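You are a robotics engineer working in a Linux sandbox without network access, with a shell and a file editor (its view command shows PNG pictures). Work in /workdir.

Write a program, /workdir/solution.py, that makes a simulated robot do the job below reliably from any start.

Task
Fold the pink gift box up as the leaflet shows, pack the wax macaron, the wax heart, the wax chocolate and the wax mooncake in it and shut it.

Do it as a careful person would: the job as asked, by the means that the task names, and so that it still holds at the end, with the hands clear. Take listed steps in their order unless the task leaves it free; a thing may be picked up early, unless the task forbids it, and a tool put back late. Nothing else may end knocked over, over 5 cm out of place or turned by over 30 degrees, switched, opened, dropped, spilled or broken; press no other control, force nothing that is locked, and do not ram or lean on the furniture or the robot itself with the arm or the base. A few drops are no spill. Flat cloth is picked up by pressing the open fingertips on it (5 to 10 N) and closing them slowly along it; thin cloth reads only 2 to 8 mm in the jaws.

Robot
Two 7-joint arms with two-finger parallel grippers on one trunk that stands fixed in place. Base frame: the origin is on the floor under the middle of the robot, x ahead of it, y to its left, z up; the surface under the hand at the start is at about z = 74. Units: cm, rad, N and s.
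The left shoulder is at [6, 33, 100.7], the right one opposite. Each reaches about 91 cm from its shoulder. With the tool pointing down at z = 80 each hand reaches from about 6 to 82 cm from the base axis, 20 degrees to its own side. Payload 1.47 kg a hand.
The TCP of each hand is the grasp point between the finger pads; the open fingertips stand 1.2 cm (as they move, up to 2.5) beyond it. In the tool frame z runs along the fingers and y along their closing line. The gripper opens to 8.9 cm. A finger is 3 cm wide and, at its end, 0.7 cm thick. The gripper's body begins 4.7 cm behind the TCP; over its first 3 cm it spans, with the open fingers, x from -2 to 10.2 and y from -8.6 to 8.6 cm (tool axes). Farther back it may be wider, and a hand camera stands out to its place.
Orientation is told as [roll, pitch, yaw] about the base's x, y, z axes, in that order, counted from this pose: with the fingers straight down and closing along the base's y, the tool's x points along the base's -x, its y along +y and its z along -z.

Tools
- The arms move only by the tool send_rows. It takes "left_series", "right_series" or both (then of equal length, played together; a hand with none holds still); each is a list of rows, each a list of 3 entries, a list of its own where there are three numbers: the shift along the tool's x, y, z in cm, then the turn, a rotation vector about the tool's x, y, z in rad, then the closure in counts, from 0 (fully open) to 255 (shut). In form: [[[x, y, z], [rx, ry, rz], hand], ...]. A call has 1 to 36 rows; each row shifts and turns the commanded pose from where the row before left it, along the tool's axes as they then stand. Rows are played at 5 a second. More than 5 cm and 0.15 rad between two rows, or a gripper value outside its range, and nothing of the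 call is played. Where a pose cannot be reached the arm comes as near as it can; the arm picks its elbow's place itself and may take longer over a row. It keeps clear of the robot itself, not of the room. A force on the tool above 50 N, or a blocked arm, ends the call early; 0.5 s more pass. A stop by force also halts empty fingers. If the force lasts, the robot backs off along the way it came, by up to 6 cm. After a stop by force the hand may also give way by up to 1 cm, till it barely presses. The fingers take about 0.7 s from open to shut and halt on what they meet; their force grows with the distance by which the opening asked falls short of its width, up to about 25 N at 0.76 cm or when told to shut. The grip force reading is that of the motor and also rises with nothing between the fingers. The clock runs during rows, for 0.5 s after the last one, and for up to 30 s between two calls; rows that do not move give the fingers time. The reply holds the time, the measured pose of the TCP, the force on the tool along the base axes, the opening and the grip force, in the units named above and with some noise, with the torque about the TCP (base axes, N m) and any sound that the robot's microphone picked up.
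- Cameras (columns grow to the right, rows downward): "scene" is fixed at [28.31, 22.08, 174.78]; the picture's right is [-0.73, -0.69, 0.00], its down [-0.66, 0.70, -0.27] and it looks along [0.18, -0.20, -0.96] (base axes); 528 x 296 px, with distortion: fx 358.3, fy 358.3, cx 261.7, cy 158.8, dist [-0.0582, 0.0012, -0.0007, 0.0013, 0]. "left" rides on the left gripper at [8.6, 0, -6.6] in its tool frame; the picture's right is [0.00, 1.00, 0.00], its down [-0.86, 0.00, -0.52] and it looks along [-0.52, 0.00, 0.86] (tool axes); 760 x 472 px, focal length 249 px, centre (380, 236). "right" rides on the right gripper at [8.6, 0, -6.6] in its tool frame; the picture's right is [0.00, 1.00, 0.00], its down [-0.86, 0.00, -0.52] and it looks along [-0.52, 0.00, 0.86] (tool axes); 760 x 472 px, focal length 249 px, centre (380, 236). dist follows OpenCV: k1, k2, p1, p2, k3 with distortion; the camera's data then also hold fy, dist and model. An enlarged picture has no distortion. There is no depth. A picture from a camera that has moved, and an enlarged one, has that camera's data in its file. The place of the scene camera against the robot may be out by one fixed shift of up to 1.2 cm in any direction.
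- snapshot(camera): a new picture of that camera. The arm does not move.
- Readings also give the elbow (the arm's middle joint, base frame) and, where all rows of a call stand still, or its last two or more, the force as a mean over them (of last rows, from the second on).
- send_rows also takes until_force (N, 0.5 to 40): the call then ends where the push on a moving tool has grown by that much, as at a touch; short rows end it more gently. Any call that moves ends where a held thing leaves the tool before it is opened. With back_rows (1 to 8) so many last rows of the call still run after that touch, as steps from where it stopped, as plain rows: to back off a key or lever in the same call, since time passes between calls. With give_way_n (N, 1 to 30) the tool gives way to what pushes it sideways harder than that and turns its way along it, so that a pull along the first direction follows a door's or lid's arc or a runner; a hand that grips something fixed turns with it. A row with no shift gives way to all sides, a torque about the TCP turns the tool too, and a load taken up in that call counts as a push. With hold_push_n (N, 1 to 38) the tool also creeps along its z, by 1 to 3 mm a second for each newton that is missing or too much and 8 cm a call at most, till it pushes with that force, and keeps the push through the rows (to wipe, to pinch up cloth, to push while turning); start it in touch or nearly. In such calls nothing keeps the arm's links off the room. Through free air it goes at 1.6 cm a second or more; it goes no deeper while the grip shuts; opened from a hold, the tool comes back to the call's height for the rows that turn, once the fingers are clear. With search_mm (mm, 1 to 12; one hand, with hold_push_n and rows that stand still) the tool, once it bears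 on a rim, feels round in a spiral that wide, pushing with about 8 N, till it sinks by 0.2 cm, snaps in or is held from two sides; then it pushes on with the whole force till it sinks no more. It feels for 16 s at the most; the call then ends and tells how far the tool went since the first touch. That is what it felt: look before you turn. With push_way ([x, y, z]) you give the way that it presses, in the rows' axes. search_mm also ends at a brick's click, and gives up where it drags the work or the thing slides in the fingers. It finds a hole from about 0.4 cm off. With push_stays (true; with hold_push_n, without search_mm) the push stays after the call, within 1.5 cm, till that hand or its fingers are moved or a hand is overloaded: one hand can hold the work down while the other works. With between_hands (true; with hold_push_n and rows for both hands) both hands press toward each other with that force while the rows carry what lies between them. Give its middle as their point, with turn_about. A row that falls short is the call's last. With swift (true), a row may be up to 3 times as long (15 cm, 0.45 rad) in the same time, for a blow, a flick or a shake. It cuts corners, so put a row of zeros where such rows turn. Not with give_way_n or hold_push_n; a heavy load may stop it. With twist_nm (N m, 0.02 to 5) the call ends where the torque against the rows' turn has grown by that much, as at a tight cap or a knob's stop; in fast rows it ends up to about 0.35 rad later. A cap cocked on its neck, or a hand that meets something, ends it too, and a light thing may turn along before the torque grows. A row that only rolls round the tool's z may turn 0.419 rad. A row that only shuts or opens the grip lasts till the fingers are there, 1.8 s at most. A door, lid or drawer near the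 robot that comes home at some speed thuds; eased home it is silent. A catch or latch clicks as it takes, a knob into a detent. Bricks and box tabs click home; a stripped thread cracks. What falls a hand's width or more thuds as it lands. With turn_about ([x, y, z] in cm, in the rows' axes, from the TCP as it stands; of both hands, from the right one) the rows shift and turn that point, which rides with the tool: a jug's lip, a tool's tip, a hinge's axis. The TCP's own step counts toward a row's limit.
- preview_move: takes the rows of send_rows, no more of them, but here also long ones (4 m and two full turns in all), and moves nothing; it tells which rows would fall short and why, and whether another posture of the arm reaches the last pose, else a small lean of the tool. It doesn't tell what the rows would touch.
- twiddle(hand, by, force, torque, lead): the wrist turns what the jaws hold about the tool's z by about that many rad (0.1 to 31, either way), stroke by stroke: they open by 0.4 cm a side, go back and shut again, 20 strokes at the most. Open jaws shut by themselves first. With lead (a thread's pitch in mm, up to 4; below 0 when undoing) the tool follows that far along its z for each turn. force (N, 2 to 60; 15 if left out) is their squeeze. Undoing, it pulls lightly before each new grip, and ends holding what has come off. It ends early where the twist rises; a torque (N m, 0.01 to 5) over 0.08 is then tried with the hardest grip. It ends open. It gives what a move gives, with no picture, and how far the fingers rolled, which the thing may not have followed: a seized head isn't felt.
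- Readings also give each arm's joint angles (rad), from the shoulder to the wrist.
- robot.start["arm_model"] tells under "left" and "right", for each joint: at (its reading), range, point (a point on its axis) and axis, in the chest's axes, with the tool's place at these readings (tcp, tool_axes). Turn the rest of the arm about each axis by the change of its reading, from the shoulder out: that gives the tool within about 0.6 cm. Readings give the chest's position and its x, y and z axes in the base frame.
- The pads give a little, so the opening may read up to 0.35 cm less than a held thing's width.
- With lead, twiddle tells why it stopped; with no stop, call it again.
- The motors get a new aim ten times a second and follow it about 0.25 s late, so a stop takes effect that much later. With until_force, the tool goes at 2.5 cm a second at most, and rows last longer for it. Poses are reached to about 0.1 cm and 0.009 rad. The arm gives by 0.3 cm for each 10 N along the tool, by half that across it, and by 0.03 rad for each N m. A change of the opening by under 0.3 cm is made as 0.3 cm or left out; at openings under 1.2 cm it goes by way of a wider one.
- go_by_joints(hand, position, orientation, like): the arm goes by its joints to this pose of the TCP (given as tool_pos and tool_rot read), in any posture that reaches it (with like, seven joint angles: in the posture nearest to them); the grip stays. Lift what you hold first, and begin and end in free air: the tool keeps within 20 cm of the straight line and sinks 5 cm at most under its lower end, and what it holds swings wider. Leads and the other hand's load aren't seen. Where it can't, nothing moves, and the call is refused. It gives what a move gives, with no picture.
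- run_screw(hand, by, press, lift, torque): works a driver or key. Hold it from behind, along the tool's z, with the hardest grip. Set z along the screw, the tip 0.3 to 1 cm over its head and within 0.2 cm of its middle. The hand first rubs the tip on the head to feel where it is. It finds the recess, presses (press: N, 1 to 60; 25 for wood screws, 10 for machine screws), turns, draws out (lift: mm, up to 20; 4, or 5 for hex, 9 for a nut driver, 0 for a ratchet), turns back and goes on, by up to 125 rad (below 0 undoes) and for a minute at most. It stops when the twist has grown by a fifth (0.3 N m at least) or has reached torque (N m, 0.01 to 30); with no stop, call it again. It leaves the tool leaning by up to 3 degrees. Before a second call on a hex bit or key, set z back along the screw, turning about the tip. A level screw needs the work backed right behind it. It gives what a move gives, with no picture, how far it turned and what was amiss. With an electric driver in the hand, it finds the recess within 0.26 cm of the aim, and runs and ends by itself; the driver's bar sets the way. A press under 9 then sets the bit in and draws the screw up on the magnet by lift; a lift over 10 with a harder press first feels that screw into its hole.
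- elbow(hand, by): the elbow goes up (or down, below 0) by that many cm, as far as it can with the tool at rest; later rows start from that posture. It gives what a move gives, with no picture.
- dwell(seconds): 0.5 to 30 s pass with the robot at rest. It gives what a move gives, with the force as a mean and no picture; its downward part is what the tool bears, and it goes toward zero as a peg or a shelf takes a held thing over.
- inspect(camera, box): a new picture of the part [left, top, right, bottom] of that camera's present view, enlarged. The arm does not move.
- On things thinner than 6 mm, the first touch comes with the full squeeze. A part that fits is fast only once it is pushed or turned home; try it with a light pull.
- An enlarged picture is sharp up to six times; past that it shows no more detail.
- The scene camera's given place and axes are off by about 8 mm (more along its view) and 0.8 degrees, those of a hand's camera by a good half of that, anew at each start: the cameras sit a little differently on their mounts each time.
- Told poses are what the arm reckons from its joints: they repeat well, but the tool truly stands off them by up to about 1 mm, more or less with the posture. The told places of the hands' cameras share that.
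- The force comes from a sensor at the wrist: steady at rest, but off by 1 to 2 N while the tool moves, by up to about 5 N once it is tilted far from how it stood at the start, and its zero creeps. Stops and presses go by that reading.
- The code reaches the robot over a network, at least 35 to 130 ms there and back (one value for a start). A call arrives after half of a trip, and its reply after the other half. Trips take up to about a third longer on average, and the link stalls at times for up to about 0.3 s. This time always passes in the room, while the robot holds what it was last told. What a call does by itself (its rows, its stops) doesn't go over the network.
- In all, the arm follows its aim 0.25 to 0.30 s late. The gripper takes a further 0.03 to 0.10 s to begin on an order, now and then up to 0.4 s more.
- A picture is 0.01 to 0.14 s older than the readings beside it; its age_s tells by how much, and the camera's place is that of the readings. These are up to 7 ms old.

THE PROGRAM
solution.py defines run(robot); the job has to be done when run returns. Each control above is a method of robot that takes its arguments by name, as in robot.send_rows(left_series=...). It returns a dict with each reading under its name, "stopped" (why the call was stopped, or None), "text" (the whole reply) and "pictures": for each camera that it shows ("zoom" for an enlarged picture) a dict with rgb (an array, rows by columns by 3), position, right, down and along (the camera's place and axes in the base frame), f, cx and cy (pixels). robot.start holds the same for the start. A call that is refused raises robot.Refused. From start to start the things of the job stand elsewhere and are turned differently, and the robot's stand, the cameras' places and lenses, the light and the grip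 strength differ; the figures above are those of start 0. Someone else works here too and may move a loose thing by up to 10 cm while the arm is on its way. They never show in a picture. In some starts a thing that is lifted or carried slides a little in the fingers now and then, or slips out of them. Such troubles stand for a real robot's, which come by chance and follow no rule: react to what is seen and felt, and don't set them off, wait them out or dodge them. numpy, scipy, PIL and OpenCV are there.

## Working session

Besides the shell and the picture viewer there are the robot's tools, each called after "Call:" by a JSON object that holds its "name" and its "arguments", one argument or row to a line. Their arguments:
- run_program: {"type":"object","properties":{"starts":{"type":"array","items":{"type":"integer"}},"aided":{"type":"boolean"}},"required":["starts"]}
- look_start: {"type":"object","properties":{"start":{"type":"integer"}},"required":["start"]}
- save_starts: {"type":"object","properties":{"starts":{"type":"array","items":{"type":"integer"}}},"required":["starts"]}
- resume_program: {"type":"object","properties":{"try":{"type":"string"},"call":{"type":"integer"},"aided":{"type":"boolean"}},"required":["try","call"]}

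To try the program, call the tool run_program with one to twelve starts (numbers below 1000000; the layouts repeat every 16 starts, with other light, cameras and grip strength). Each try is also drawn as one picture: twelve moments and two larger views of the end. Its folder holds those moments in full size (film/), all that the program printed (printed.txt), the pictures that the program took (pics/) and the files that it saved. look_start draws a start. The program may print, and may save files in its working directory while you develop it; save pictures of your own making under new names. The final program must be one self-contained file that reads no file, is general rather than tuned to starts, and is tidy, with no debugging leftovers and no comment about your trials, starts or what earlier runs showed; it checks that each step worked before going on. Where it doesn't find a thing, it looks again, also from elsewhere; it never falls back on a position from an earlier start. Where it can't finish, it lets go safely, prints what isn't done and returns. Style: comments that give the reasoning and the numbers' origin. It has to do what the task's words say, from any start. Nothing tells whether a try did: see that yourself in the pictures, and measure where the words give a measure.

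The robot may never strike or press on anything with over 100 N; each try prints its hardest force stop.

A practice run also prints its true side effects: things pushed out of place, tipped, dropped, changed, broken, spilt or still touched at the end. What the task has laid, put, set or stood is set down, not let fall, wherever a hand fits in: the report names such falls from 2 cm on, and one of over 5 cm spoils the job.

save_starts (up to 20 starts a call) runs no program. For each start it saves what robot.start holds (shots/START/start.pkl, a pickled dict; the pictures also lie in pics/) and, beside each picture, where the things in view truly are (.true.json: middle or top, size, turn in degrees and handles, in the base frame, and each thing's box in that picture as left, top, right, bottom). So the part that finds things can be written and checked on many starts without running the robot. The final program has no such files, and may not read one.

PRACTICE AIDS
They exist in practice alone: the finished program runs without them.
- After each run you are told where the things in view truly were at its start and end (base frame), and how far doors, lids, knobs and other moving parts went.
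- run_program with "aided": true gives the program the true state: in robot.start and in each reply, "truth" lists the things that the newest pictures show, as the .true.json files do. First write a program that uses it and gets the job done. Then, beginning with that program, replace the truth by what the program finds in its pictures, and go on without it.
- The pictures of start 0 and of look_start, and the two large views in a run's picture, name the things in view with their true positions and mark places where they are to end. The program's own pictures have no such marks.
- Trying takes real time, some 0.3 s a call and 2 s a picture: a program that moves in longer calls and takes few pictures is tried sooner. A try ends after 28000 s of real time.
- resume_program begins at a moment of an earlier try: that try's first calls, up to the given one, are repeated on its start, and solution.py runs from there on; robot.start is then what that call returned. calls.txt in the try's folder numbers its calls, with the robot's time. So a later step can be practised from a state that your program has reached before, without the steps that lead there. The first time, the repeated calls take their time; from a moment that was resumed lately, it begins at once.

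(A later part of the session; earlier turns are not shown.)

Call:
{"name": "run_program", "arguments": {
  "starts": [2],
  "aided": true
}}

```text
start 2: the program ran to its end; ended at 5 s after 6 calls; force stops 0; side effects: none; picture: runs/002_start2/film.png
truly, at the start (base frame, cm): pink gift box middle [48.9, -6.1, 74.1], turned 177.0 degrees; wax macaron middle [53.3, 21.7, 75.0], turned -23.0 degrees; pink gift box inside top [48.9, -6.3, 74.3], turned 177.0 degrees; wax heart middle [69.8, 13.6, 74.9], turned -86.0 degrees; wax chocolate middle [51.3, -37.0, 74.8], turned 177.0 degrees; wax mooncake middle [69.6, -29.9, 74.9], turned -21.0 degrees; core pin middle [47.0, 30.5, 77.3], turned -90.0 degrees; pink gift box inner wall middle [49.5, 6.3, 74.1], turned to 0.0 degrees (shut 90.0, open 0.0); pink gift box right lid wing middle [39.5, -21.1, 74.1], turned to 0.0 degrees (shut 90.0, open 0.0); pink gift box wall top middle [49.4, 4.1, 74.1], turned to -0.0 degrees (shut 90.0, open 0.0); pink gift box right front ear middle [39.7, 2.4, 74.1], turned to -0.0 degrees (shut 90.0, open 0.0); pink gift box lid middle [48.1, -21.3, 74.1], turned to -0.0 degrees (shut 90.0, open 0.0); pink gift box front wall middle [49.3, 1.8, 74.1], turned to -0.0 degrees (shut 90.0, open 0.0); core pin middle [47.0, 34.5, 77.3], turned -90.0 degrees; pink gift box lid flap middle [47.7, -28.2, 74.1], turned to 0.0 degrees (shut 90.0, open 0.0); pink gift box right back ear middle [38.9, -13.4, 74.1], turned to 0.0 degrees (shut 90.0, open 0.0)
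truly, at the end (base frame, cm): pink gift box middle [48.9, -6.1, 74.1], turned 177.0 degrees; wax macaron middle [53.3, 21.7, 75.0], turned -23.0 degrees; pink gift box inside top [48.9, -6.3, 74.3], turned 177.0 degrees; wax heart middle [69.8, 13.6, 74.9], turned -86.0 degrees; wax chocolate middle [51.3, -37.0, 74.8], turned 177.0 degrees; wax mooncake middle [69.6, -29.9, 74.9], turned -21.0 degrees; core pin middle [47.0, 30.5, 77.3], turned -90.0 degrees; pink gift box inner wall middle [49.5, 6.3, 74.1], turned to 0.0 degrees (shut 90.0, open 0.0); pink gift box wall top middle [49.4, 4.1, 74.1], turned to -0.0 degrees (shut 90.0, open 0.0); pink gift box right front ear middle [39.7, 2.4, 74.1], turned to -0.0 degrees (shut 90.0, open 0.0); pink gift box front wall middle [49.3, 1.8, 74.1], turned to -0.0 degrees (shut 90.0, open 0.0); core pin middle [47.0, 34.5, 77.3], turned -90.0 degrees; pink gift box left front ear middle [58.8, 1.4, 74.1], turned to -0.0 degrees (shut 90.0, open 0.0); pink gift box left side middle [58.5, -6.6, 74.1], turned to 0.0 degrees (shut 90.0, open 0.0); pink gift box right side middle [39.3, -5.6, 74.1], turned to 0.0 degrees (shut 90.0, open 0.0); pink gift box back wall middle [48.5, -14.0, 74.1], turned to -0.0 degrees (shut 90.0, open 0.0)
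truly, parts that move: pink gift box inner wall turns from 90 (shut) to 0 (open) degrees: 0 at the start, 0 to 0 on the way, 0 at the end; pink gift box right lid wing turns from 90 (shut) to 0 (open) degrees: 0 at the start, 0 to 0 on the way, 0 at the end; pink gift box wall top turns from 90 (shut) to 0 (open) degrees: -0 at the start, -0 to -0 on the way, -0 at the end; pink gift box right front ear turns from 90 (shut) to 0 (open) degrees: -0 at the start, -0 to -0 on the way, -0 at the end; pink gift box lid turns from 90 (shut) to 0 (open) degrees: -0 at the start, -0 to -0 on the way, -0 at the end; pink gift box front wall turns from 90 (shut) to 0 (open) degrees: -0 at the start, -0 to -0 on the way, -0 at the end; pink gift box lid flap turns from 90 (shut) to 0 (open) degrees: 0 at the start, 0 to 0 on the way, 0 at the end; pink gift box right back ear turns from 90 (shut) to 0 (open) degrees: 0 at the start, 0 to 0 on the way, 0 at the end
.3]}, {'name': 'wax macaron', 'centre': [53.3, 21.7, 75.0], 'size': [4.2, 4.1, 2.0], 'yaw': -23.0, 'tilt': 0, 'foot_top_z': [74.0, 76.0]}, {'name': 'pink gift box inside', 'top': [48.9, -6.3, 74.3], 'size': [12.6, 8.1], 'yaw': 177.0}, {'name': 'wax heart', 'centre': [69.8, 13.6, 74.9], 'size': [4.3, 3.6, 1.8], 'yaw': -86.0, 'tilt': 0, 'foot_top_z': [74.0, 75.8]}, {'name': 'wax chocolate', 'centre': [51.3, -37.0, 74.8], 'size': [4.8, 3.2, 1.7], 'yaw': 177.0, 'tilt': 0, 'foot_top_z': [74.0, 75.7]}, {'name': 'wax mooncake', 'centre': [69.6, -29.9, 74.9], 'size': [4.1, 4.0, 1.9], 'yaw': -21.0, 'tilt': 0, 'foot_top_z': [74.0, 75.9]}, {'name': 'core pin', 'centre': [47.0, 30.5, 77.3], 'size': [1.5, 1.5, 5.2], 'yaw': -90.0, 'tilt': 0, 'foot_top_z': [74.7, 79.9]}, {'name': 'pink gift box inner wall', 'centre': [49.5, 6.3, 74.1],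 'handles': [[49.6, 7.4, 74.1]], 'moves': 'turns', 'axis': [1.0, -0.05, 0.0], 'pivot': [49.4, 4.4, 74.1], 'now': 0.0, 'shut_open': [90.0, 0.0]}, {'name': 'pink gift box wall top', 'centre': [49.4, 4.1, 74.1], 'moves': 'turns', 'axis': [1.0, -0.05, 0.0], 'pivot': [49.4, 3.7, 74.1], 'now': -0.0, 'shut_open': [90.0, 0.0]}, {'name': 'pink gift box right front ear', 'centre': [39.7, 2.4, 74.1], 'handles': [[40.2, 4.2, 74.1]], 'moves': 'turns', 'axis': [1.0, -0.05, 0.0], 'pivot': [39.5, 0.0, 74.1], 'now': -0.0, 'shut_open': [90.0, 0.0]}, {'name': 'pink gift box front wall', 'centre': [49.3, 1.8, 74.1], 'moves': 'turns', 'axis': [1.0, -0.05, 0.0], 'pivot': [49.2, -0.2, 74.1], 'now': -0.0, 'shut_open': [90.0, 0.0]}, {'name': 'core pin', 'centre': [47.0, 34.5, 77.3], 'size': [1.5, 1.5, 5.2], 'yaw': -90.0, 'tilt': 0, 'foot_top_z': [74.7, 79.9]}, {'name': 'pink gift box left front ear', 'centre': [58.8, 1.4, 74.1], 'handles': [[58.1, 3.3, 74.1]], 'moves': 'turns', 'axis': [1.0, -0.05, 0.0], 'pivot': [58.8, -1.0, 74.1], 'now': -0.0, 'shut_open': [90.0, 0.0]}, {'name': 'pink gift box left side', 'centre': [58.5, -6.6, 74.1], 'moves': 'turns', 'axis': [-0.05, -1.0, 0.0], 'pivot': [56.5, -6.5, 74.1], 'now': 0.0, 'shut_open': [90.0, 0.0]}, {'name': 'pink gift box right side', 'centre': [39.3, -5.6, 74.1], 'moves': 'turns', 'axis': [0.05, 1.0, 0.0], 'pivot': [41.2, -5.7, 74.1], 'now': 0.0, 'shut_open': [90.0, 0.0]}, {'name': 'pink gift box back wall', 'centre': [48.5, -14.0, 74.1], 'moves': 'turns', 'axis': [-1.0, 0.05, 0.0], 'pivot': [48.6, -12.0, 74.1], 'now': -0.0, 'shut_open': [90.0, 0.0]}], 'pictures': {}}
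2.05 times; it has an f, cx and cy of its own
```

```bash
cd /workdir; ls -R runs/002_start2; cat runs/002_start2/calls.txt; cut -c1-500 runs/002_start2/printed.txt
```

```text
runs/002_start2:
calls.txt
film
film.png
pics
printed.txt
solution.py

runs/002_start2/film:
00_0s.png
01_0s.png
02_0s.png
03_5s.png
04_5s.png
05_5s.png
06_5s.png
07_5s.png
08_5s.png
09_5s.png
10_5s.png
11_5s.png

runs/002_start2/pics:
000_left.json
000_left.png
000_right.json
000_right.png
000_scene.json
000_scene.png
001_zoom.json
001_zoom.png
003_right.json
003_right.png
006_zoom.json
006_zoom.png
1 0.1 s inspect
2 2.2 s go_by_joints
3 2.2 s snapshot
4 4.9 s send_rows
5 5.0 s preview_move
6 5.0 s inspect
['pink gift box', 'wax macaron', 'pink gift box inside', 'wax heart', 'wax chocolate', 'wax mooncake', 'core pin', 'pink gift box inner wall', 'pink gift box right lid wing', 'pink gift box wall top', 'pink gift box right front ear', 'pink gift box lid', 'pink gift box front wall', 'core pin', 'pink gift box lid flap', 'pink gift box right back ear']
2.30 times; it has an f, cx and cy of its own
{'stopped': None, '2.30 times; it has an f, cx and cy of its own': ''}
clock: 2.2
left_tool_pos: [43.81, 14.75, 101.24]
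left_tool_rot: [-0.002, 0.0, 0.002]
left_contact_force: [0.0, 0.0, -0.4]
left_wrist_torque: [0.0, -0.01, 0.0]
left_width: 8.89
left_finger_force: 0.1
left_joint angles: [0.691, -0.197, -0.222, 2.115, -0.045, 1.218, -2.651]
left_elbow: [6.18, 34.4, 130.39]
right_tool_pos: [50.06, -2.14, 104.01]
right_tool_rot: [-0.002, -0.295, -0.002]
right_contact_force: [0.3, 0.0, 0.0]
right_wrist_torque: [0.0, 0.04, 0.0]
right_width: 8.89
right_finger_force: 0.1
right_joint angles: [0.857, 0.019, -0.18, 1.883, -0.215, 1.018, -2.367]
right_elbow: [10.5, -29.28, 129.9]
chest position: [-0.01, -0.01, 100.7]
chest axes: [[1.0, 0.0, 0.0], [0.0, 1.0, 0.0], [0.0, 0.0, 1.0]]
taken
clock: 4.9
left_tool_pos: [43.81, 14.75, 101.24]
left_tool_rot: [-0.002, 0.0, 0.002]
left_contact_force: [-0.1, 0.0, -0.2]
left_mean force: [-0.1, -0.07, -0.26]
left_wrist_torque: [0.0, -0.01, 0.0]
left_width: 8.89
left_finger_force: 0.0
left_joint angles: [0.691, -0.197, -0.222, 2.115, -0.045, 1.218, -2.651]
left_elbow: [6.18, 34.4, 130.39]
right_tool_pos: [49.95, -2.01, 104.05]
right_tool_rot: [0.0, -0.304, -0.003]
right_contact_force: [0.3, -0.1, -0.2]
right_mean force: [0.22, -0.03, -0.09]
right_wrist_torque: [0.02, 0.03, 0.01]
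right_width: 0.0
right_finger_force: 22.3
right_joint angles: [0.859, 0.016, -0.176, 1.89, -0.222, 1.011, -2.358]
right_elbow: [10.39, -29.3, 129.9]
right joints allow a turn about the tool's z of: [5.411, -0.698]
chest position: [-0.01, -0.01, 100.7]
chest axes: [[1.0, 0.0, 0.0], [0.0, 1.0, 0.0], [0.0, 0.0, 1.0]] dict_keys([])
{'stopped': None, 'text': 'every row is in reach', 'every row is in reach': '', 'truth': [{'name': 'pink gift box', 'centre': [48.9, -6.1, 74.1], 'size': [15.3, 11.8, 0.3], 'yaw': 177.0, 'tilt': 0, 'foot_top_z': [74.0, 74.3]}, {'name': 'wax macaron', 'centre': [53.3, 21.7, 75.0], 'size': [4.2, 4.1, 2.0], 'yaw': -23.0, 'tilt': 0, 'foot_top_z': [74.0, 76.0]}, {'name': 'pink gift box inside', 'top': [48.9, -6.3, 74.3], 'size': [12.6, 8.1], 'yaw': 177.0}, {'name': 'wax heart', 'centre': [69.8, 13.6,
2.05 times; it has an f, cx and cy of its own
```

View /workdir/runs/002_start2/film.png

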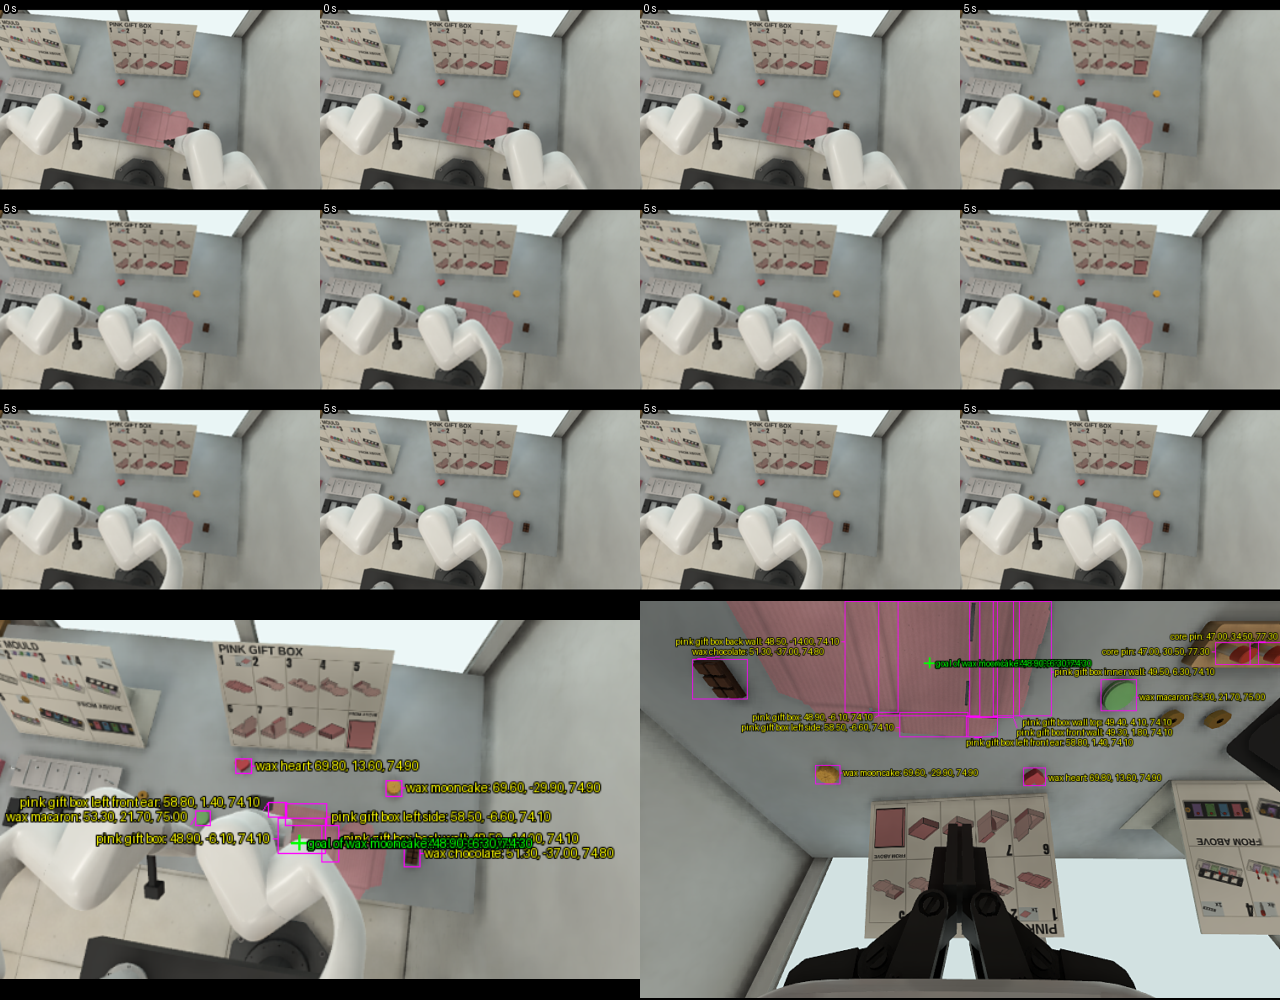

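```bash
cd /workdir; cat > solution.py <<'E'
import numpy as np, cv2
from scipy.spatial.transform import Rotation as Rot
def sv(n,r,c='zoom'):
    cv2.imwrite(n,r['pictures'][c]['rgb'][:,:,::-1])
def run(robot):
    s=robot.start
    r=robot.go_by_joints(hand='left',position=[40,30,104],orientation=[0,0,0])
    r=robot.go_by_joints(hand='right',position=[64,-3,104],orientation=[0,-0.45,0])
    r=robot.snapshot(camera='right')
    for i in range(3):
        for j in range(2):
            r=robot.inspect(camera='right',box=[190+i*125,100+j*100,190+i*125+130,100+j*100+110])
    r=robot.go_by_joints(hand='right',position=[46,-12,92],orientation=[0,0.54,0])
    r=robot.snapshot(camera='right')
    r=robot.inspect(camera='right',box=[200,100,560,330])
E
```

```text
(no output)
```

Call:
{"name": "run_program", "arguments": {
  "starts": [2]
}}

```text
start 2: the program ran to its end; ended at 7 s after 12 calls; force stops 0; side effects: none; picture: runs/003_start2/film.png
truly, at the start (base frame, cm): pink gift box middle [48.9, -6.1, 74.1], turned 177.0 degrees; wax macaron middle [53.3, 21.7, 75.0], turned -23.0 degrees; pink gift box inside top [48.9, -6.3, 74.3], turned 177.0 degrees; wax heart middle [69.8, 13.6, 74.9], turned -86.0 degrees; wax chocolate middle [51.3, -37.0, 74.8], turned 177.0 degrees; wax mooncake middle [69.6, -29.9, 74.9], turned -21.0 degrees; core pin middle [47.0, 30.5, 77.3], turned -90.0 degrees; pink gift box inner wall middle [49.5, 6.3, 74.1], turned to 0.0 degrees (shut 90.0, open 0.0); pink gift box right lid wing middle [39.5, -21.1, 74.1], turned to 0.0 degrees (shut 90.0, open 0.0); pink gift box wall top middle [49.4, 4.1, 74.1], turned to -0.0 degrees (shut 90.0, open 0.0); pink gift box right front ear middle [39.7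, 2.4, 74.1], turned to -0.0 degrees (shut 90.0, open 0.0); pink gift box lid middle [48.1, -21.3, 74.1], turned to -0.0 degrees (shut 90.0, open 0.0); pink gift box front wall middle [49.3, 1.8, 74.1], turned to -0.0 degrees (shut 90.0, open 0.0); core pin middle [47.0, 34.5, 77.3], turned -90.0 degrees; pink gift box lid flap middle [47.7, -28.2, 74.1], turned to 0.0 degrees (shut 90.0, open 0.0); pink gift box right back ear middle [38.9, -13.4, 74.1], turned to 0.0 degrees (shut 90.0, open 0.0)
truly, at the end (base frame, cm): pink gift box middle [48.9, -6.1, 74.1], turned 177.0 degrees; wax macaron middle [53.3, 21.7, 75.0], turned -23.0 degrees; pink gift box inside top [48.9, -6.3, 74.3], turned 177.0 degrees; wax heart middle [69.8, 13.6, 74.9], turned -86.0 degrees; wax chocolate middle [51.3, -37.0, 74.8], turned 177.0 degrees; wax mooncake middle [69.6, -29.9, 74.9], turned -21.0 degrees; pink gift box back wall middle [48.5, -14.0, 74.1], turned to -0.0 degrees (shut 90.0, open 0.0); pink gift box right back ear middle [38.9, -13.4, 74.1], turned to 0.0 degrees (shut 90.0, open 0.0); pink gift box right side middle [39.3, -5.6, 74.1], turned to 0.0 degrees (shut 90.0, open 0.0); pink gift box lid middle [48.1, -21.3, 74.1], turned to -0.0 degrees (shut 90.0, open 0.0); pink gift box right lid wing middle [39.5, -21.1, 74.1], turned to 0.0 degrees (shut 90.0, open 0.0); pink gift box left back ear middle [58.0, -14.4, 74.1], turned to 0.0 degrees (shut 90.0, open 0.0); pink gift box left side middle [58.5, -6.6, 74.1], turned to 0.0 degrees (shut 90.0, open 0.0); pink gift box front wall middle [49.3, 1.8, 74.1], turned to -0.0 degrees (shut 90.0, open 0.0); pink gift box left lid wing middle [56.7, -22.0, 74.1], turned to 0.0 degrees (shut 90.0, open 0.0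); pink gift box right front ear middle [39.7, 2.4, 74.1], turned to -0.0 degrees (shut 90.0, open 0.0)
truly, parts that move: pink gift box inner wall turns from 90 (shut) to 0 (open) degrees: 0 at the start, 0 to 0 on the way, 0 at the end; pink gift box right lid wing turns from 90 (shut) to 0 (open) degrees: 0 at the start, 0 to 0 on the way, 0 at the end; pink gift box wall top turns from 90 (shut) to 0 (open) degrees: -0 at the start, -0 to -0 on the way, -0 at the end; pink gift box right front ear turns from 90 (shut) to 0 (open) degrees: -0 at the start, -0 to -0 on the way, -0 at the end; pink gift box lid turns from 90 (shut) to 0 (open) degrees: -0 at the start, -0 to -0 on the way, -0 at the end; pink gift box front wall turns from 90 (shut) to 0 (open) degrees: -0 at the start, -0 to -0 on the way, -0 at the end; pink gift box lid flap turns from 90 (shut) to 0 (open) degrees: 0 at the start, 0 to 0 on the way, 0 at the end; pink gift box right back ear turns from 90 (shut) to 0 (open) degrees: 0 at the start, 0 to 0 on the way, 0 at the end
```

```bash
cd /workdir; ls runs/003_start2/pics; python3 -c "
import cv2,glob
for f in sorted(glob.glob('runs/003_start2/pics/*.png')): print(f,cv2.imread(f).shape)
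im=cv2.imread('runs/003_start2/pics/003_right.png');cv2.imwrite('view/a.png',cv2.resize(im[::-1,::-1],None,fx=1.6,fy=1.6,interpolation=cv2.INTER_CUBIC))
"
```

```text
000_left.json
000_left.png
000_right.json
000_right.png
000_scene.json
000_scene.png
003_right.json
003_right.png
004_zoom.json
004_zoom.png
005_zoom.json
005_zoom.png
006_zoom.json
006_zoom.png
007_zoom.json
007_zoom.png
008_zoom.json
008_zoom.png
009_zoom.json
009_zoom.png
012_right.json
012_right.png
013_zoom.json
013_zoom.png
runs/003_start2/pics/000_left.png (472, 760, 3)
runs/003_start2/pics/000_right.png (472, 760, 3)
runs/003_start2/pics/000_scene.png (296, 528, 3)
runs/003_start2/pics/003_right.png (472, 760, 3)
runs/003_start2/pics/004_zoom.png (472, 760, 3)
runs/003_start2/pics/005_zoom.png (472, 760, 3)
runs/003_start2/pics/006_zoom.png (472, 760, 3)
runs/003_start2/pics/007_zoom.png (472, 760, 3)
runs/003_start2/pics/008_zoom.png (472, 760, 3)
runs/003_start2/pics/009_zoom.png (472, 760, 3)
runs/003_start2/pics/012_right.png (472, 760, 3)
runs/003_start2/pics/013_zoom.png (472, 760, 3)
```

View /workdir/view/a.png

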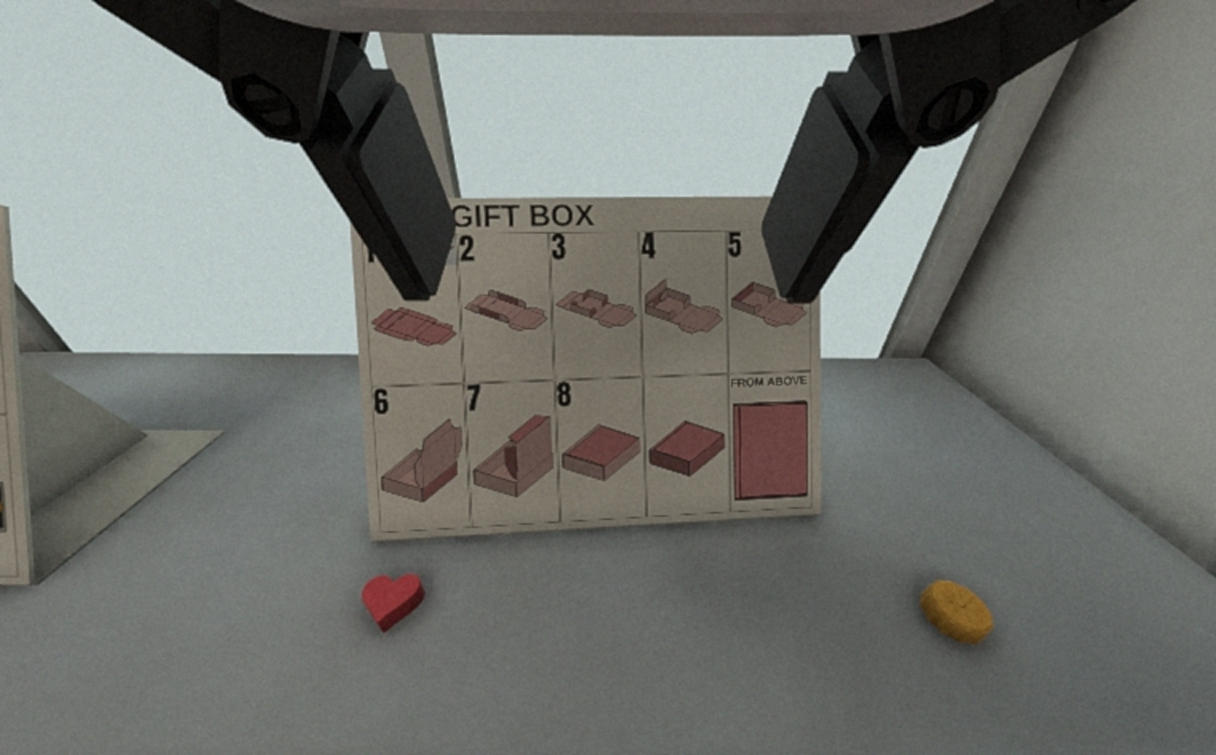

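```bash
cd /workdir; python3 -c "
import cv2,glob,numpy as np
g=lambda i:cv2.imread('runs/003_start2/pics/%03d_zoom.png'%i)[::-1,::-1]
cv2.imwrite('view/a.png',np.clip(np.vstack([np.hstack([g(9),g(7),g(5)]),np.hstack([g(8),g(6),g(4)])])*1.5,0,255))
g=lambda i:cv2.imread('runs/003_start2/pics/%s.png'%i)[::-1,::-1]
cv2.imwrite('view/b.png',np.clip(np.hstack([g('012_right'),g('013_zoom')])*1.3,0,255))
"
```

```text
[ WARN:0@0.197] global loadsave.cpp:1063 imwrite_ Unsupported depth image for selected encoder is fallbacked to CV_8U.
```

View /workdir/view/a.png

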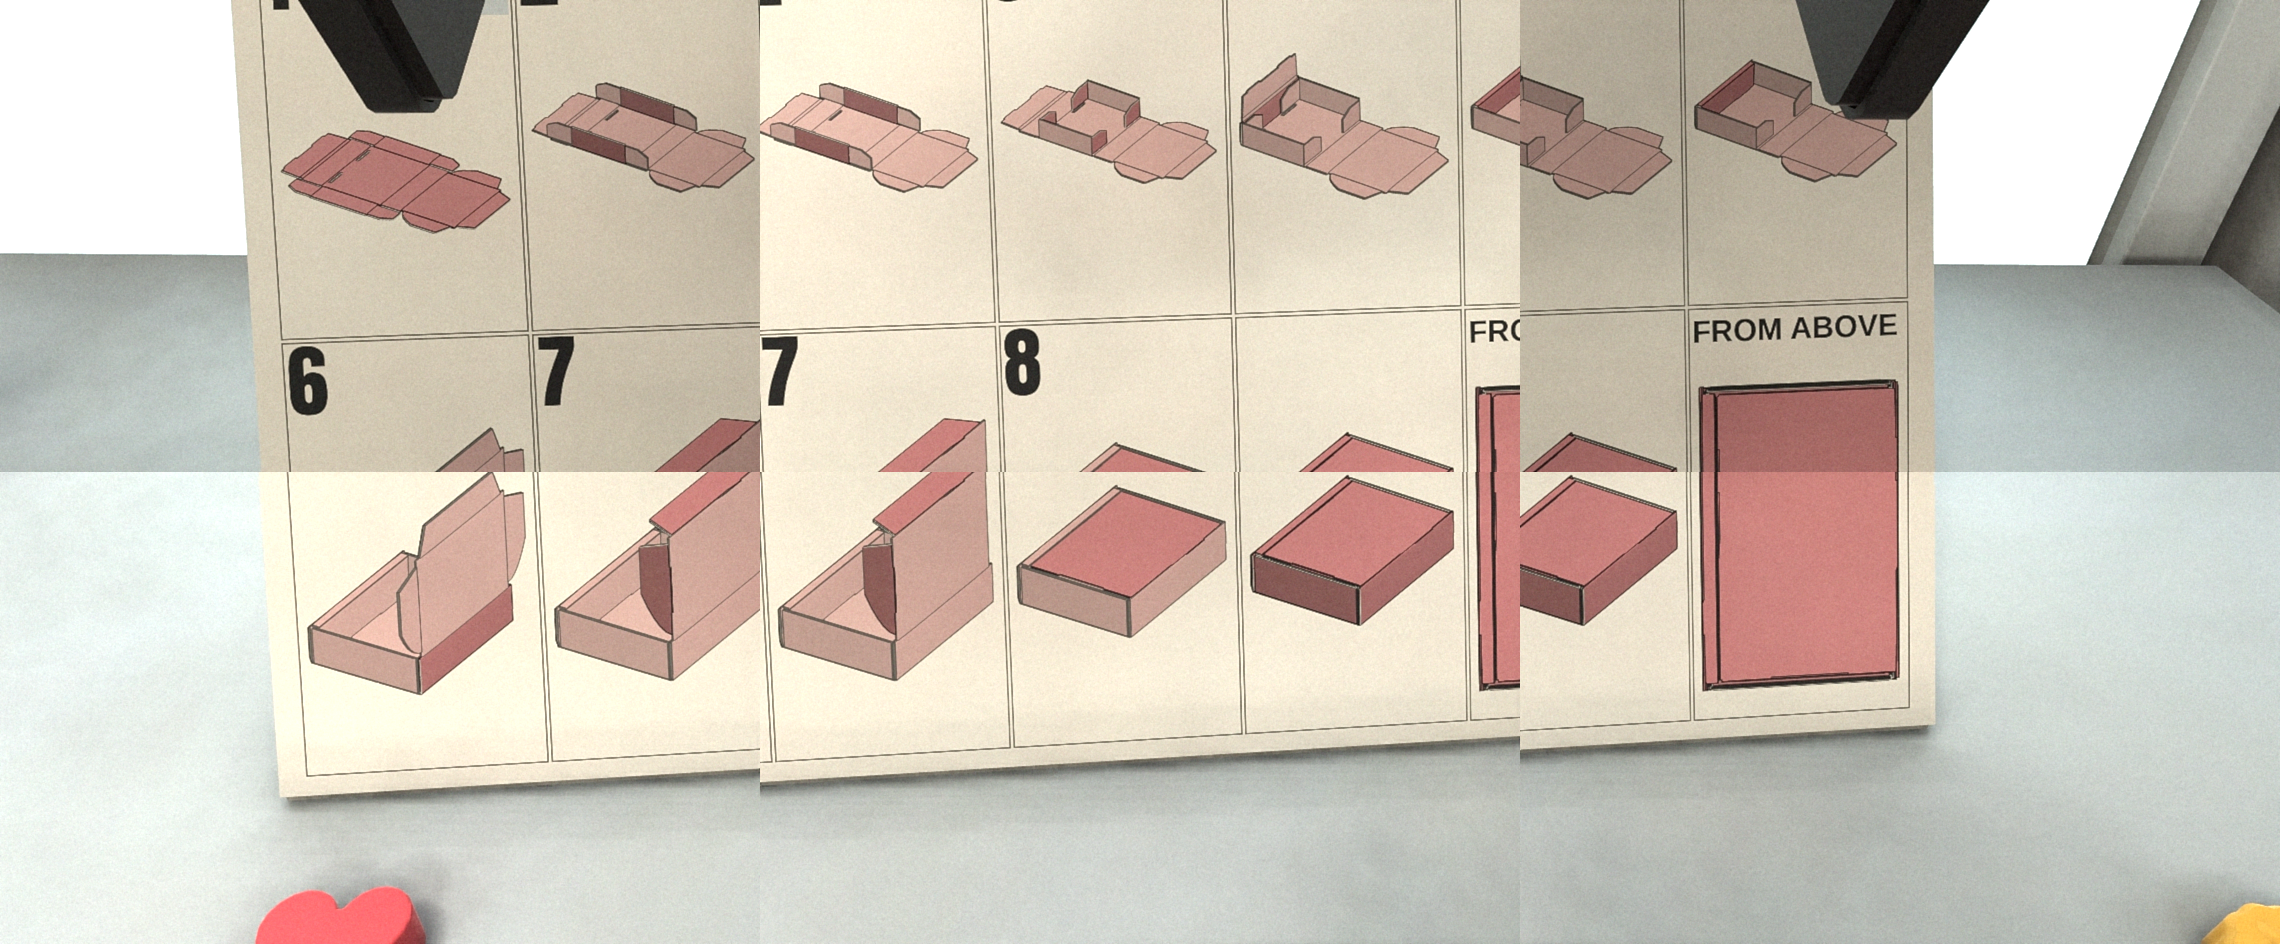

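View /workdir/view/b.png

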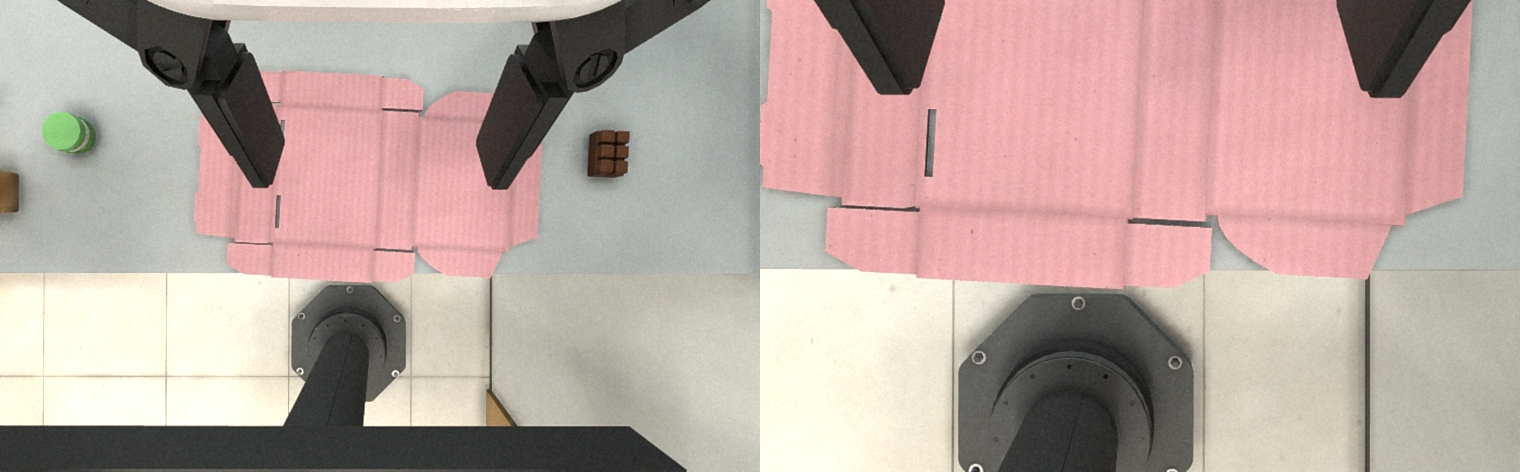

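```bash
cd /workdir; mkdir -p dev
cat > dev/lib.py <<'E'
import numpy as np, cv2
from scipy.spatial.transform import Rotation as Rot, Slerp
np.set_printoptions(precision=2,suppress=True,linewidth=200)
R0=np.diag([-1.,1,-1])
def rpy2R(a): return Rot.from_euler('xyz',a).as_matrix()@R0
def R2rpy(R): return Rot.from_matrix(R@R0).as_euler('xyz')
def Rz(a): return Rot.from_rotvec([0,0,a]).as_matrix()
def Ry(a): return Rot.from_rotvec([0,a,0]).as_matrix()
def Rx(a): return Rot.from_rotvec([a,0,0]).as_matrix()
def unit(v): v=np.asarray(v,float); return v/np.linalg.norm(v)
D=np.radians
class Bot:
    def __init__(s,robot):
        s.r=robot; s.last=robot.start; s.p={}; s.R={}; s.g={}; s.th={}; s.n=0
        for h in('left','right'):
            s.sync(h); s.g[h]=int(np.clip(round(255*(1-s.last[h+'_width']/8.9)),0,255))
        s.note(robot.start)
    def note(s,r):
        if 'clock' in r: s.last=r
        for t in r.get('truth',[]) or []:
            s.th[t['name'].replace('pink gift box ','')]=t
        return r
    def pos(s,h): return np.array(s.last[h+'_tool_pos'])
    def rot(s,h): return rpy2R(s.last[h+'_tool_rot'])
    def F(s,h): return np.array(s.last.get(h+'_mean force',s.last[h+'_contact_force']))
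    def sync(s,h): s.p[h]=s.pos(h); s.R[h]=s.rot(h)
    def joints(s,h,p,R,**k):
        r=s.note(s.r.go_by_joints(hand=h,position=list(map(float,p)),orientation=list(map(float,R2rpy(R))),**k))
        s.p[h]=np.array(p,float); s.R[h]=R; return r
    def expand(s,h,wps,step,astep):
        p,R,g=s.p[h],s.R[h],s.g[h]; out=[]
        for w in wps:
            q=p if w[0] is None else np.array(w[0],float); Q=R if len(w)<2 or w[1] is None else w[1]; k=g if len(w)<3 or w[2] is None else w[2]
            rv=Rot.from_matrix(R.T@Q).as_rotvec()
            n=max(1,int(np.ceil(max(np.linalg.norm(q-p)/step,np.linalg.norm(rv)/astep)-1e-6)))
            for i in range(1,n+1): out.append((p+(q-p)*i/n,R@Rot.from_rotvec(rv*i/n).as_matrix(),k))
            p,R,g=q,Q,k
        return out
    def go(s,left=None,right=None,step=3.,astep=.13,**k):
        P={h:s.expand(h,w,step,astep) for h,w in(('left',left),('right',right)) if w}
        n=max(map(len,P.values()))
        for h in P: P[h]+=[P[h][-1]]*(n-len(P[h]))
        for a in range(0,n,36):
            A={}
            for h in P:
                rows=[]
                for q,Q,g in P[h][a:a+36]:
                    rows.append([(s.R[h].T@(q-s.p[h])).tolist(),Rot.from_matrix(s.R[h].T@Q).as_rotvec().tolist(),float(g)])
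                    s.p[h],s.R[h],s.g[h]=q,Q,g
                A[h+'_series']=rows
            r=s.note(s.r.send_rows(**A,**k))
            if r['stopped']:
                print('   stopped:',r['stopped'])
                for h in P: s.sync(h)
                break
        for l in r['text'].split('\n'):
            if not l.startswith(('left_','right_','clock','chest','left joints','right joints')): print('   >>',l)
        return r
    def mv(s,h,p=None,R=None,g=None,**k): return s.go(**{h:[(p,R,g)]},**k)
    def snap(s,c,name=None):
        r=s.note(s.r.snapshot(camera=c)); return r['pictures'][c]
    def zoom(s,c,box):
        r=s.note(s.r.inspect(camera=c,box=[int(x) for x in box])); return r['pictures']['zoom']
    def st(s,h,tag=''):
        print(tag,h,'t=%.1f'%s.last['clock'],'p',s.pos(h),'err',s.pos(h)-s.p[h],'F',s.F(h),'w',s.last[h+'_width'],s.last[h+'_finger_force'])
    def ang(s,tag=''):
        b=s.th['pink gift box']
        print(tag,'box',b['centre'],b['yaw'],b['tilt'],{n:t['now'] for n,t in s.th.items() if 'now' in t and abs(t['now'])>0.5})
def look(z,x):
    z=unit(z); x=np.array(x,float); x=unit(x-z*(x@z)); return np.column_stack([x,np.cross(z,x),z])
E
cat > dev/mk.sh <<'E'
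#!/bin/sh
cd /workdir; cat dev/lib.py "$@" > solution.py; python3 -m py_compile solution.py
E
chmod +x dev/mk.sh
cat > dev/e01.py <<'E'
def run(robot):
    b=Bot(robot)
    b.joints('left',[40,30,104],R0)
    # blank from above, camera looking straight down
    Rc=rpy2R([0,0.545,0])
    for c in ([53,-1],[53,-20]):
        cam=np.array([c[0]-8,c[1],96.])
        b.mv('right',cam-Rc@[8.6,0,-6.6],Rc,0)
        b.mv('right')
        b.st('right')
        b.snap('right')
        b.zoom('right',[230,130,530,330])
    # the right gripper seen by the left camera
    b.mv('right',[48,-10,100],R0)
    Rl=look([0,-1,-0.6],[0,0,-1])
    Rl=rpy2R([0,0,-np.pi/2])@Ry(D(-59))
    print(Rl, Rl@[-.52,0,.86])
    Rl=rpy2R([0,0,-np.pi/2])@Ry(D(-50))
    b.mv('left',[48,12,97],Rl)
    b.st('left')
    for yaw in (np.pi/2,0):
        for g in (0,128,255):
            b.mv('right',[48,-10,92],rpy2R([0,0,yaw]),g); b.mv('right')
            b.st('right')
            b.snap('left')
    for g in range(255,-1,-17):
        b.mv('right',g=g); print(g,b.last['right_width'],b.last['right_finger_force'],b.pos('right'))
E
dev/mk.sh dev/e01.py
```

```text
(no output)
```

Call:
{"name": "run_program", "arguments": {
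  "starts": [2],
  "aided": true
}}

```text
start 2: the program ran to its end; ended at 45 s after 45 calls; force stops 0; side effects: none; picture: runs/004_start2/film.png
truly, at the start (base frame, cm): pink gift box middle [48.9, -6.1, 74.1], turned 177.0 degrees; wax macaron middle [53.3, 21.7, 75.0], turned -23.0 degrees; pink gift box inside top [48.9, -6.3, 74.3], turned 177.0 degrees; wax heart middle [69.8, 13.6, 74.9], turned -86.0 degrees; wax chocolate middle [51.3, -37.0, 74.8], turned 177.0 degrees; wax mooncake middle [69.6, -29.9, 74.9], turned -21.0 degrees; core pin middle [47.0, 30.5, 77.3], turned -90.0 degrees; pink gift box inner wall middle [49.5, 6.3, 74.1], turned to 0.0 degrees (shut 90.0, open 0.0); pink gift box right lid wing middle [39.5, -21.1, 74.1], turned to 0.0 degrees (shut 90.0, open 0.0); pink gift box wall top middle [49.4, 4.1, 74.1], turned to -0.0 degrees (shut 90.0, open 0.0); pink gift box right front ear middle [39.7, 2.4, 74.1], turned to -0.0 degrees (shut 90.0, open 0.0); pink gift box lid middle [48.1, -21.3, 74.1], turned to -0.0 degrees (shut 90.0, open 0.0); pink gift box front wall middle [49.3, 1.8, 74.1], turned to -0.0 degrees (shut 90.0, open 0.0); core pin middle [47.0, 34.5, 77.3], turned -90.0 degrees; pink gift box lid flap middle [47.7, -28.2, 74.1], turned to 0.0 degrees (shut 90.0, open 0.0); pink gift box right back ear middle [38.9, -13.4, 74.1], turned to 0.0 degrees (shut 90.0, open 0.0)
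truly, at the end (base frame, cm): pink gift box middle [48.9, -6.1, 74.1], turned 177.0 degrees; wax macaron middle [53.3, 21.7, 75.0], turned -23.0 degrees; pink gift box inside top [48.9, -6.3, 74.3], turned 177.0 degrees; wax heart middle [69.8, 13.6, 74.9], turned -86.0 degrees; wax chocolate middle [51.3, -37.0, 74.8], turned 177.0 degrees; wax mooncake middle [69.6, -29.9, 74.9], turned -21.0 degrees; pink gift box back wall middle [48.5, -14.0, 74.1], turned to -0.0 degrees (shut 90.0, open 0.0); pink gift box right back ear middle [38.9, -13.4, 74.1], turned to 0.0 degrees (shut 90.0, open 0.0); pink gift box right side middle [39.3, -5.6, 74.1], turned to 0.0 degrees (shut 90.0, open 0.0); pink gift box left back ear middle [58.0, -14.4, 74.1], turned to 0.0 degrees (shut 90.0, open 0.0); pink gift box left side middle [58.5, -6.6, 74.1], turned to 0.0 degrees (shut 90.0, open 0.0); pink gift box lid middle [48.1, -21.3, 74.1], turned to -0.0 degrees (shut 90.0, open 0.0); pink gift box front wall middle [49.3, 1.8, 74.1], turned to -0.0 degrees (shut 90.0, open 0.0); pink gift box right lid wing middle [39.5, -21.1, 74.1], turned to 0.0 degrees (shut 90.0, open 0.0); pink gift box wall top middle [49.4, 4.1, 74.1], turned to -0.0 degrees (shut 90.0, open 0.0); pink gift box left lid wing middle [56.7, -22.0, 74.1], turned to 0.0 degrees (shut 90.0, open 0.0)
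truly, parts that move: pink gift box inner wall turns from 90 (shut) to 0 (open) degrees: 0 at the start, 0 to 0 on the way, 0 at the end; pink gift box right lid wing turns from 90 (shut) to 0 (open) degrees: 0 at the start, 0 to 0 on the way, 0 at the end; pink gift box wall top turns from 90 (shut) to 0 (open) degrees: -0 at the start, -0 to -0 on the way, -0 at the end; pink gift box right front ear turns from 90 (shut) to 0 (open) degrees: -0 at the start, -0 to -0 on the way, -0 at the end; pink gift box lid turns from 90 (shut) to 0 (open) degrees: -0 at the start, -0 to -0 on the way, -0 at the end; pink gift box front wall turns from 90 (shut) to 0 (open) degrees: -0 at the start, -0 to -0 on the way, -0 at the end; pink gift box lid flap turns from 90 (shut) to 0 (open) degrees: 0 at the start, 0 to 0 on the way, 0 at the end; pink gift box right back ear turns from 90 (shut) to 0 (open) degrees: 0 at the start, 0 to 0 on the way, 0 at the end
 right t=4.6 p [48.93 -1.03 85.86] err [-0.   -0.03 -0.04] F [-0.45 -0.05  0.1 ] w 8.89 0.0
 right t=7.5 p [ 48.93 -19.95  85.93] err [-0.    0.05  0.03] F [-0.36  0.15  0.07] w 8.89 0.0
[[-0.    1.    0.  ]
 [ 0.52  0.   -0.86]
 [-0.86  0.   -0.52]] [ 0. -1.  0.]
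   >> left hand out of reach, approached as far as the arm can: row 11 (row 11: joint 2, 7 at its end (1 is at the shoulder); short by 1.4 cm and 0.122 rad)
 left t=12.2 p [45.7  16.97 99.02] err [-2.3   4.97  2.02] F [-0.3  0.1  0. ] w 8.89 0.0
   >> right hand out of reach, approached as far as the arm can: row 12 (row 12: joint 7 at its end (1 is at the shoulder); short by 0.6 cm and 0.122 rad)
 right t=17.8 p [47.96 -9.99 93.3 ] err [-0.04  0.01  1.3 ] F [-0.12 -0.08  0.04] w 8.89 0.0
 right t=19.8 p [47.96 -9.99 93.3 ] err [-0.04  0.01  1.3 ] F [-0.11 -0.11  0.07] w 4.41 0.0
 right t=21.7 p [47.96 -9.99 93.3 ] err [-0.04  0.01  1.3 ] F [-0.15 -0.13  0.05] w 0.0 21.8
 right t=25.7 p [47.98 -9.95 93.3 ] err [-0.02  0.05  1.3 ] F [-0.09 -0.2   0.06] w 8.89 0.1
 right t=27.7 p [47.98 -9.95 93.3 ] err [-0.02  0.05  1.3 ] F [-0.08 -0.22  0.05] w 4.41 0.1
 right t=29.6 p [47.98 -9.95 93.3 ] err [-0.02  0.05  1.3 ] F [-0.06 -0.23  0.06] w 0.0 21.1
255 0.0 22.1 [47.98 -9.95 93.3 ]
238 0.61 0.0 [47.98 -9.95 93.3 ]
221 1.22 0.1 [47.98 -9.95 93.3 ]
204 1.79 0.1 [47.98 -9.95 93.3 ]
187 2.39 0.0 [47.98 -9.95 93.3 ]
170 3.0 0.0 [47.98 -9.95 93.3 ]
153 3.61 0.1 [47.98 -9.95 93.3 ]
136 4.22 0.1 [47.98 -9.95 93.3 ]
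119 4.67 0.1 [47.98 -9.95 93.3 ]
102 5.28 0.0 [47.98 -9.95 93.3 ]
85 5.89 0.1 [47.98 -9.95 93.3 ]
68 6.5 0.0 [47.98 -9.95 93.3 ]
51 7.07 0.1 [47.98 -9.95 93.3 ]
34 7.68 0.0 [47.98 -9.95 93.3 ]
17 8.28 0.1 [47.98 -9.95 93.3 ]
0 8.89 0.0 [47.98 -9.95 93.3 ]
```

```bash
cd /workdir; ls runs/004_start2/pics/*.png; cat > dev/vis.py <<'E'
import cv2, json, numpy as np, glob, sys
def load(f):
    c=json.load(open(f.replace('.png','.json'))); c={k:(np.array(v) if isinstance(v,list) else v) for k,v in c.items()}; c['rgb']=cv2.imread(f)[:,:,::-1]; return c
def proj(c,P):
    d=np.asarray(P,float)-c['position']; z=d@c['along']
    return np.stack([c['cx']+c['f']*(d@c['right'])/z,c['cy']+c['f']*(d@c['down'])/z],-1)
def ortho(c,o,eu,ev,ur,vr,s):
    U,V=np.meshgrid(np.arange(ur[0],ur[1],1/s),np.arange(vr[0],vr[1],1/s))
    q=proj(c,np.array(o)+U[...,None]*eu+V[...,None]*ev).astype(np.float32)
    return cv2.remap(np.ascontiguousarray(c['rgb']),q[...,0],q[...,1],cv2.INTER_CUBIC)
def sheet(fs,out,cols=3,sc=1.0,flip=False,gain=1.0):
    ims=[]
    for f in fs:
        im=cv2.imread(f)
        if flip and 'scene' not in f: im=im[::-1,::-1]
        im=cv2.resize(im,(int(760*sc),int(472*sc)),interpolation=cv2.INTER_AREA); im=np.clip(im*gain,0,255).astype(np.uint8)
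        cv2.putText(im,f.split('/')[-1][:-4],(4,16),0,0.55,(0,0,255),2); ims.append(im)
    while len(ims)%cols: ims.append(ims[0]*0)
    cv2.imwrite(out,np.vstack([np.hstack(ims[i:i+cols]) for i in range(0,len(ims),cols)]))
if __name__=='__main__':
    d=sorted(glob.glob('/workdir/runs/%03d_*'%int(sys.argv[1])))[0]
    pat=sys.argv[2] if len(sys.argv)>2 else '*'
    fs=[f for p in pat.split(',') for f in sorted(glob.glob(d+'/pics/'+p+'.png')) if '/000_' not in f]
    fs=sorted(set(fs))
    cols=int(sys.argv[3]) if len(sys.argv)>3 else 3
    sheet(fs,'/workdir/view/a.png',cols,float(sys.argv[4]) if len(sys.argv)>4 else 0.7,gain=1.25)
E
python3 - <<'E'
import sys; sys.path.insert(0,'/workdir/dev')
from vis import *
fs=sorted(glob.glob('/workdir/runs/004_start2/pics/*_right.png'))[1:]
a=np.radians(177); eu=np.array([np.cos(a),np.sin(a),0]); ev=np.array([-np.sin(a),np.cos(a),0])
S=40
out=[]
for f in fs:
    im=ortho(load(f),[48.9,-6.1,74.3],ev,eu,(-16,25),(-13,13),S)[:,:,::-1].copy()
    out.append(im)
im=np.hstack([out[0][:,:20*S],out[1][:,20*S:]]); im=np.clip(im*1.3,0,255).astype(np.uint8)
for v in range(-16,25,2): cv2.putText(im,str(v),((v+16)*S-6,14),0,0.45,(0,0,0),1); cv2.line(im,((v+16)*S,18),((v+16)*S,30),(0,0,0))
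for v in range(-12,13,2): cv2.putText(im,str(v),(2,(v+13)*S+4),0,0.45,(0,0,0),1); cv2.line(im,(30,(v+13)*S),(40,(v+13)*S),(0,0,0))
cv2.imwrite('/workdir/view/b.png',im)
E
python3 dev/vis.py 4 '*left' 3 0.8
```

```text
runs/004_start2/pics/000_left.png
runs/004_start2/pics/000_right.png
runs/004_start2/pics/000_scene.png
runs/004_start2/pics/004_right.png
runs/004_start2/pics/005_zoom.png
runs/004_start2/pics/009_right.png
runs/004_start2/pics/010_zoom.png
runs/004_start2/pics/017_left.png
runs/004_start2/pics/020_left.png
runs/004_start2/pics/023_left.png
runs/004_start2/pics/027_left.png
runs/004_start2/pics/030_left.png
runs/004_start2/pics/033_left.png
```

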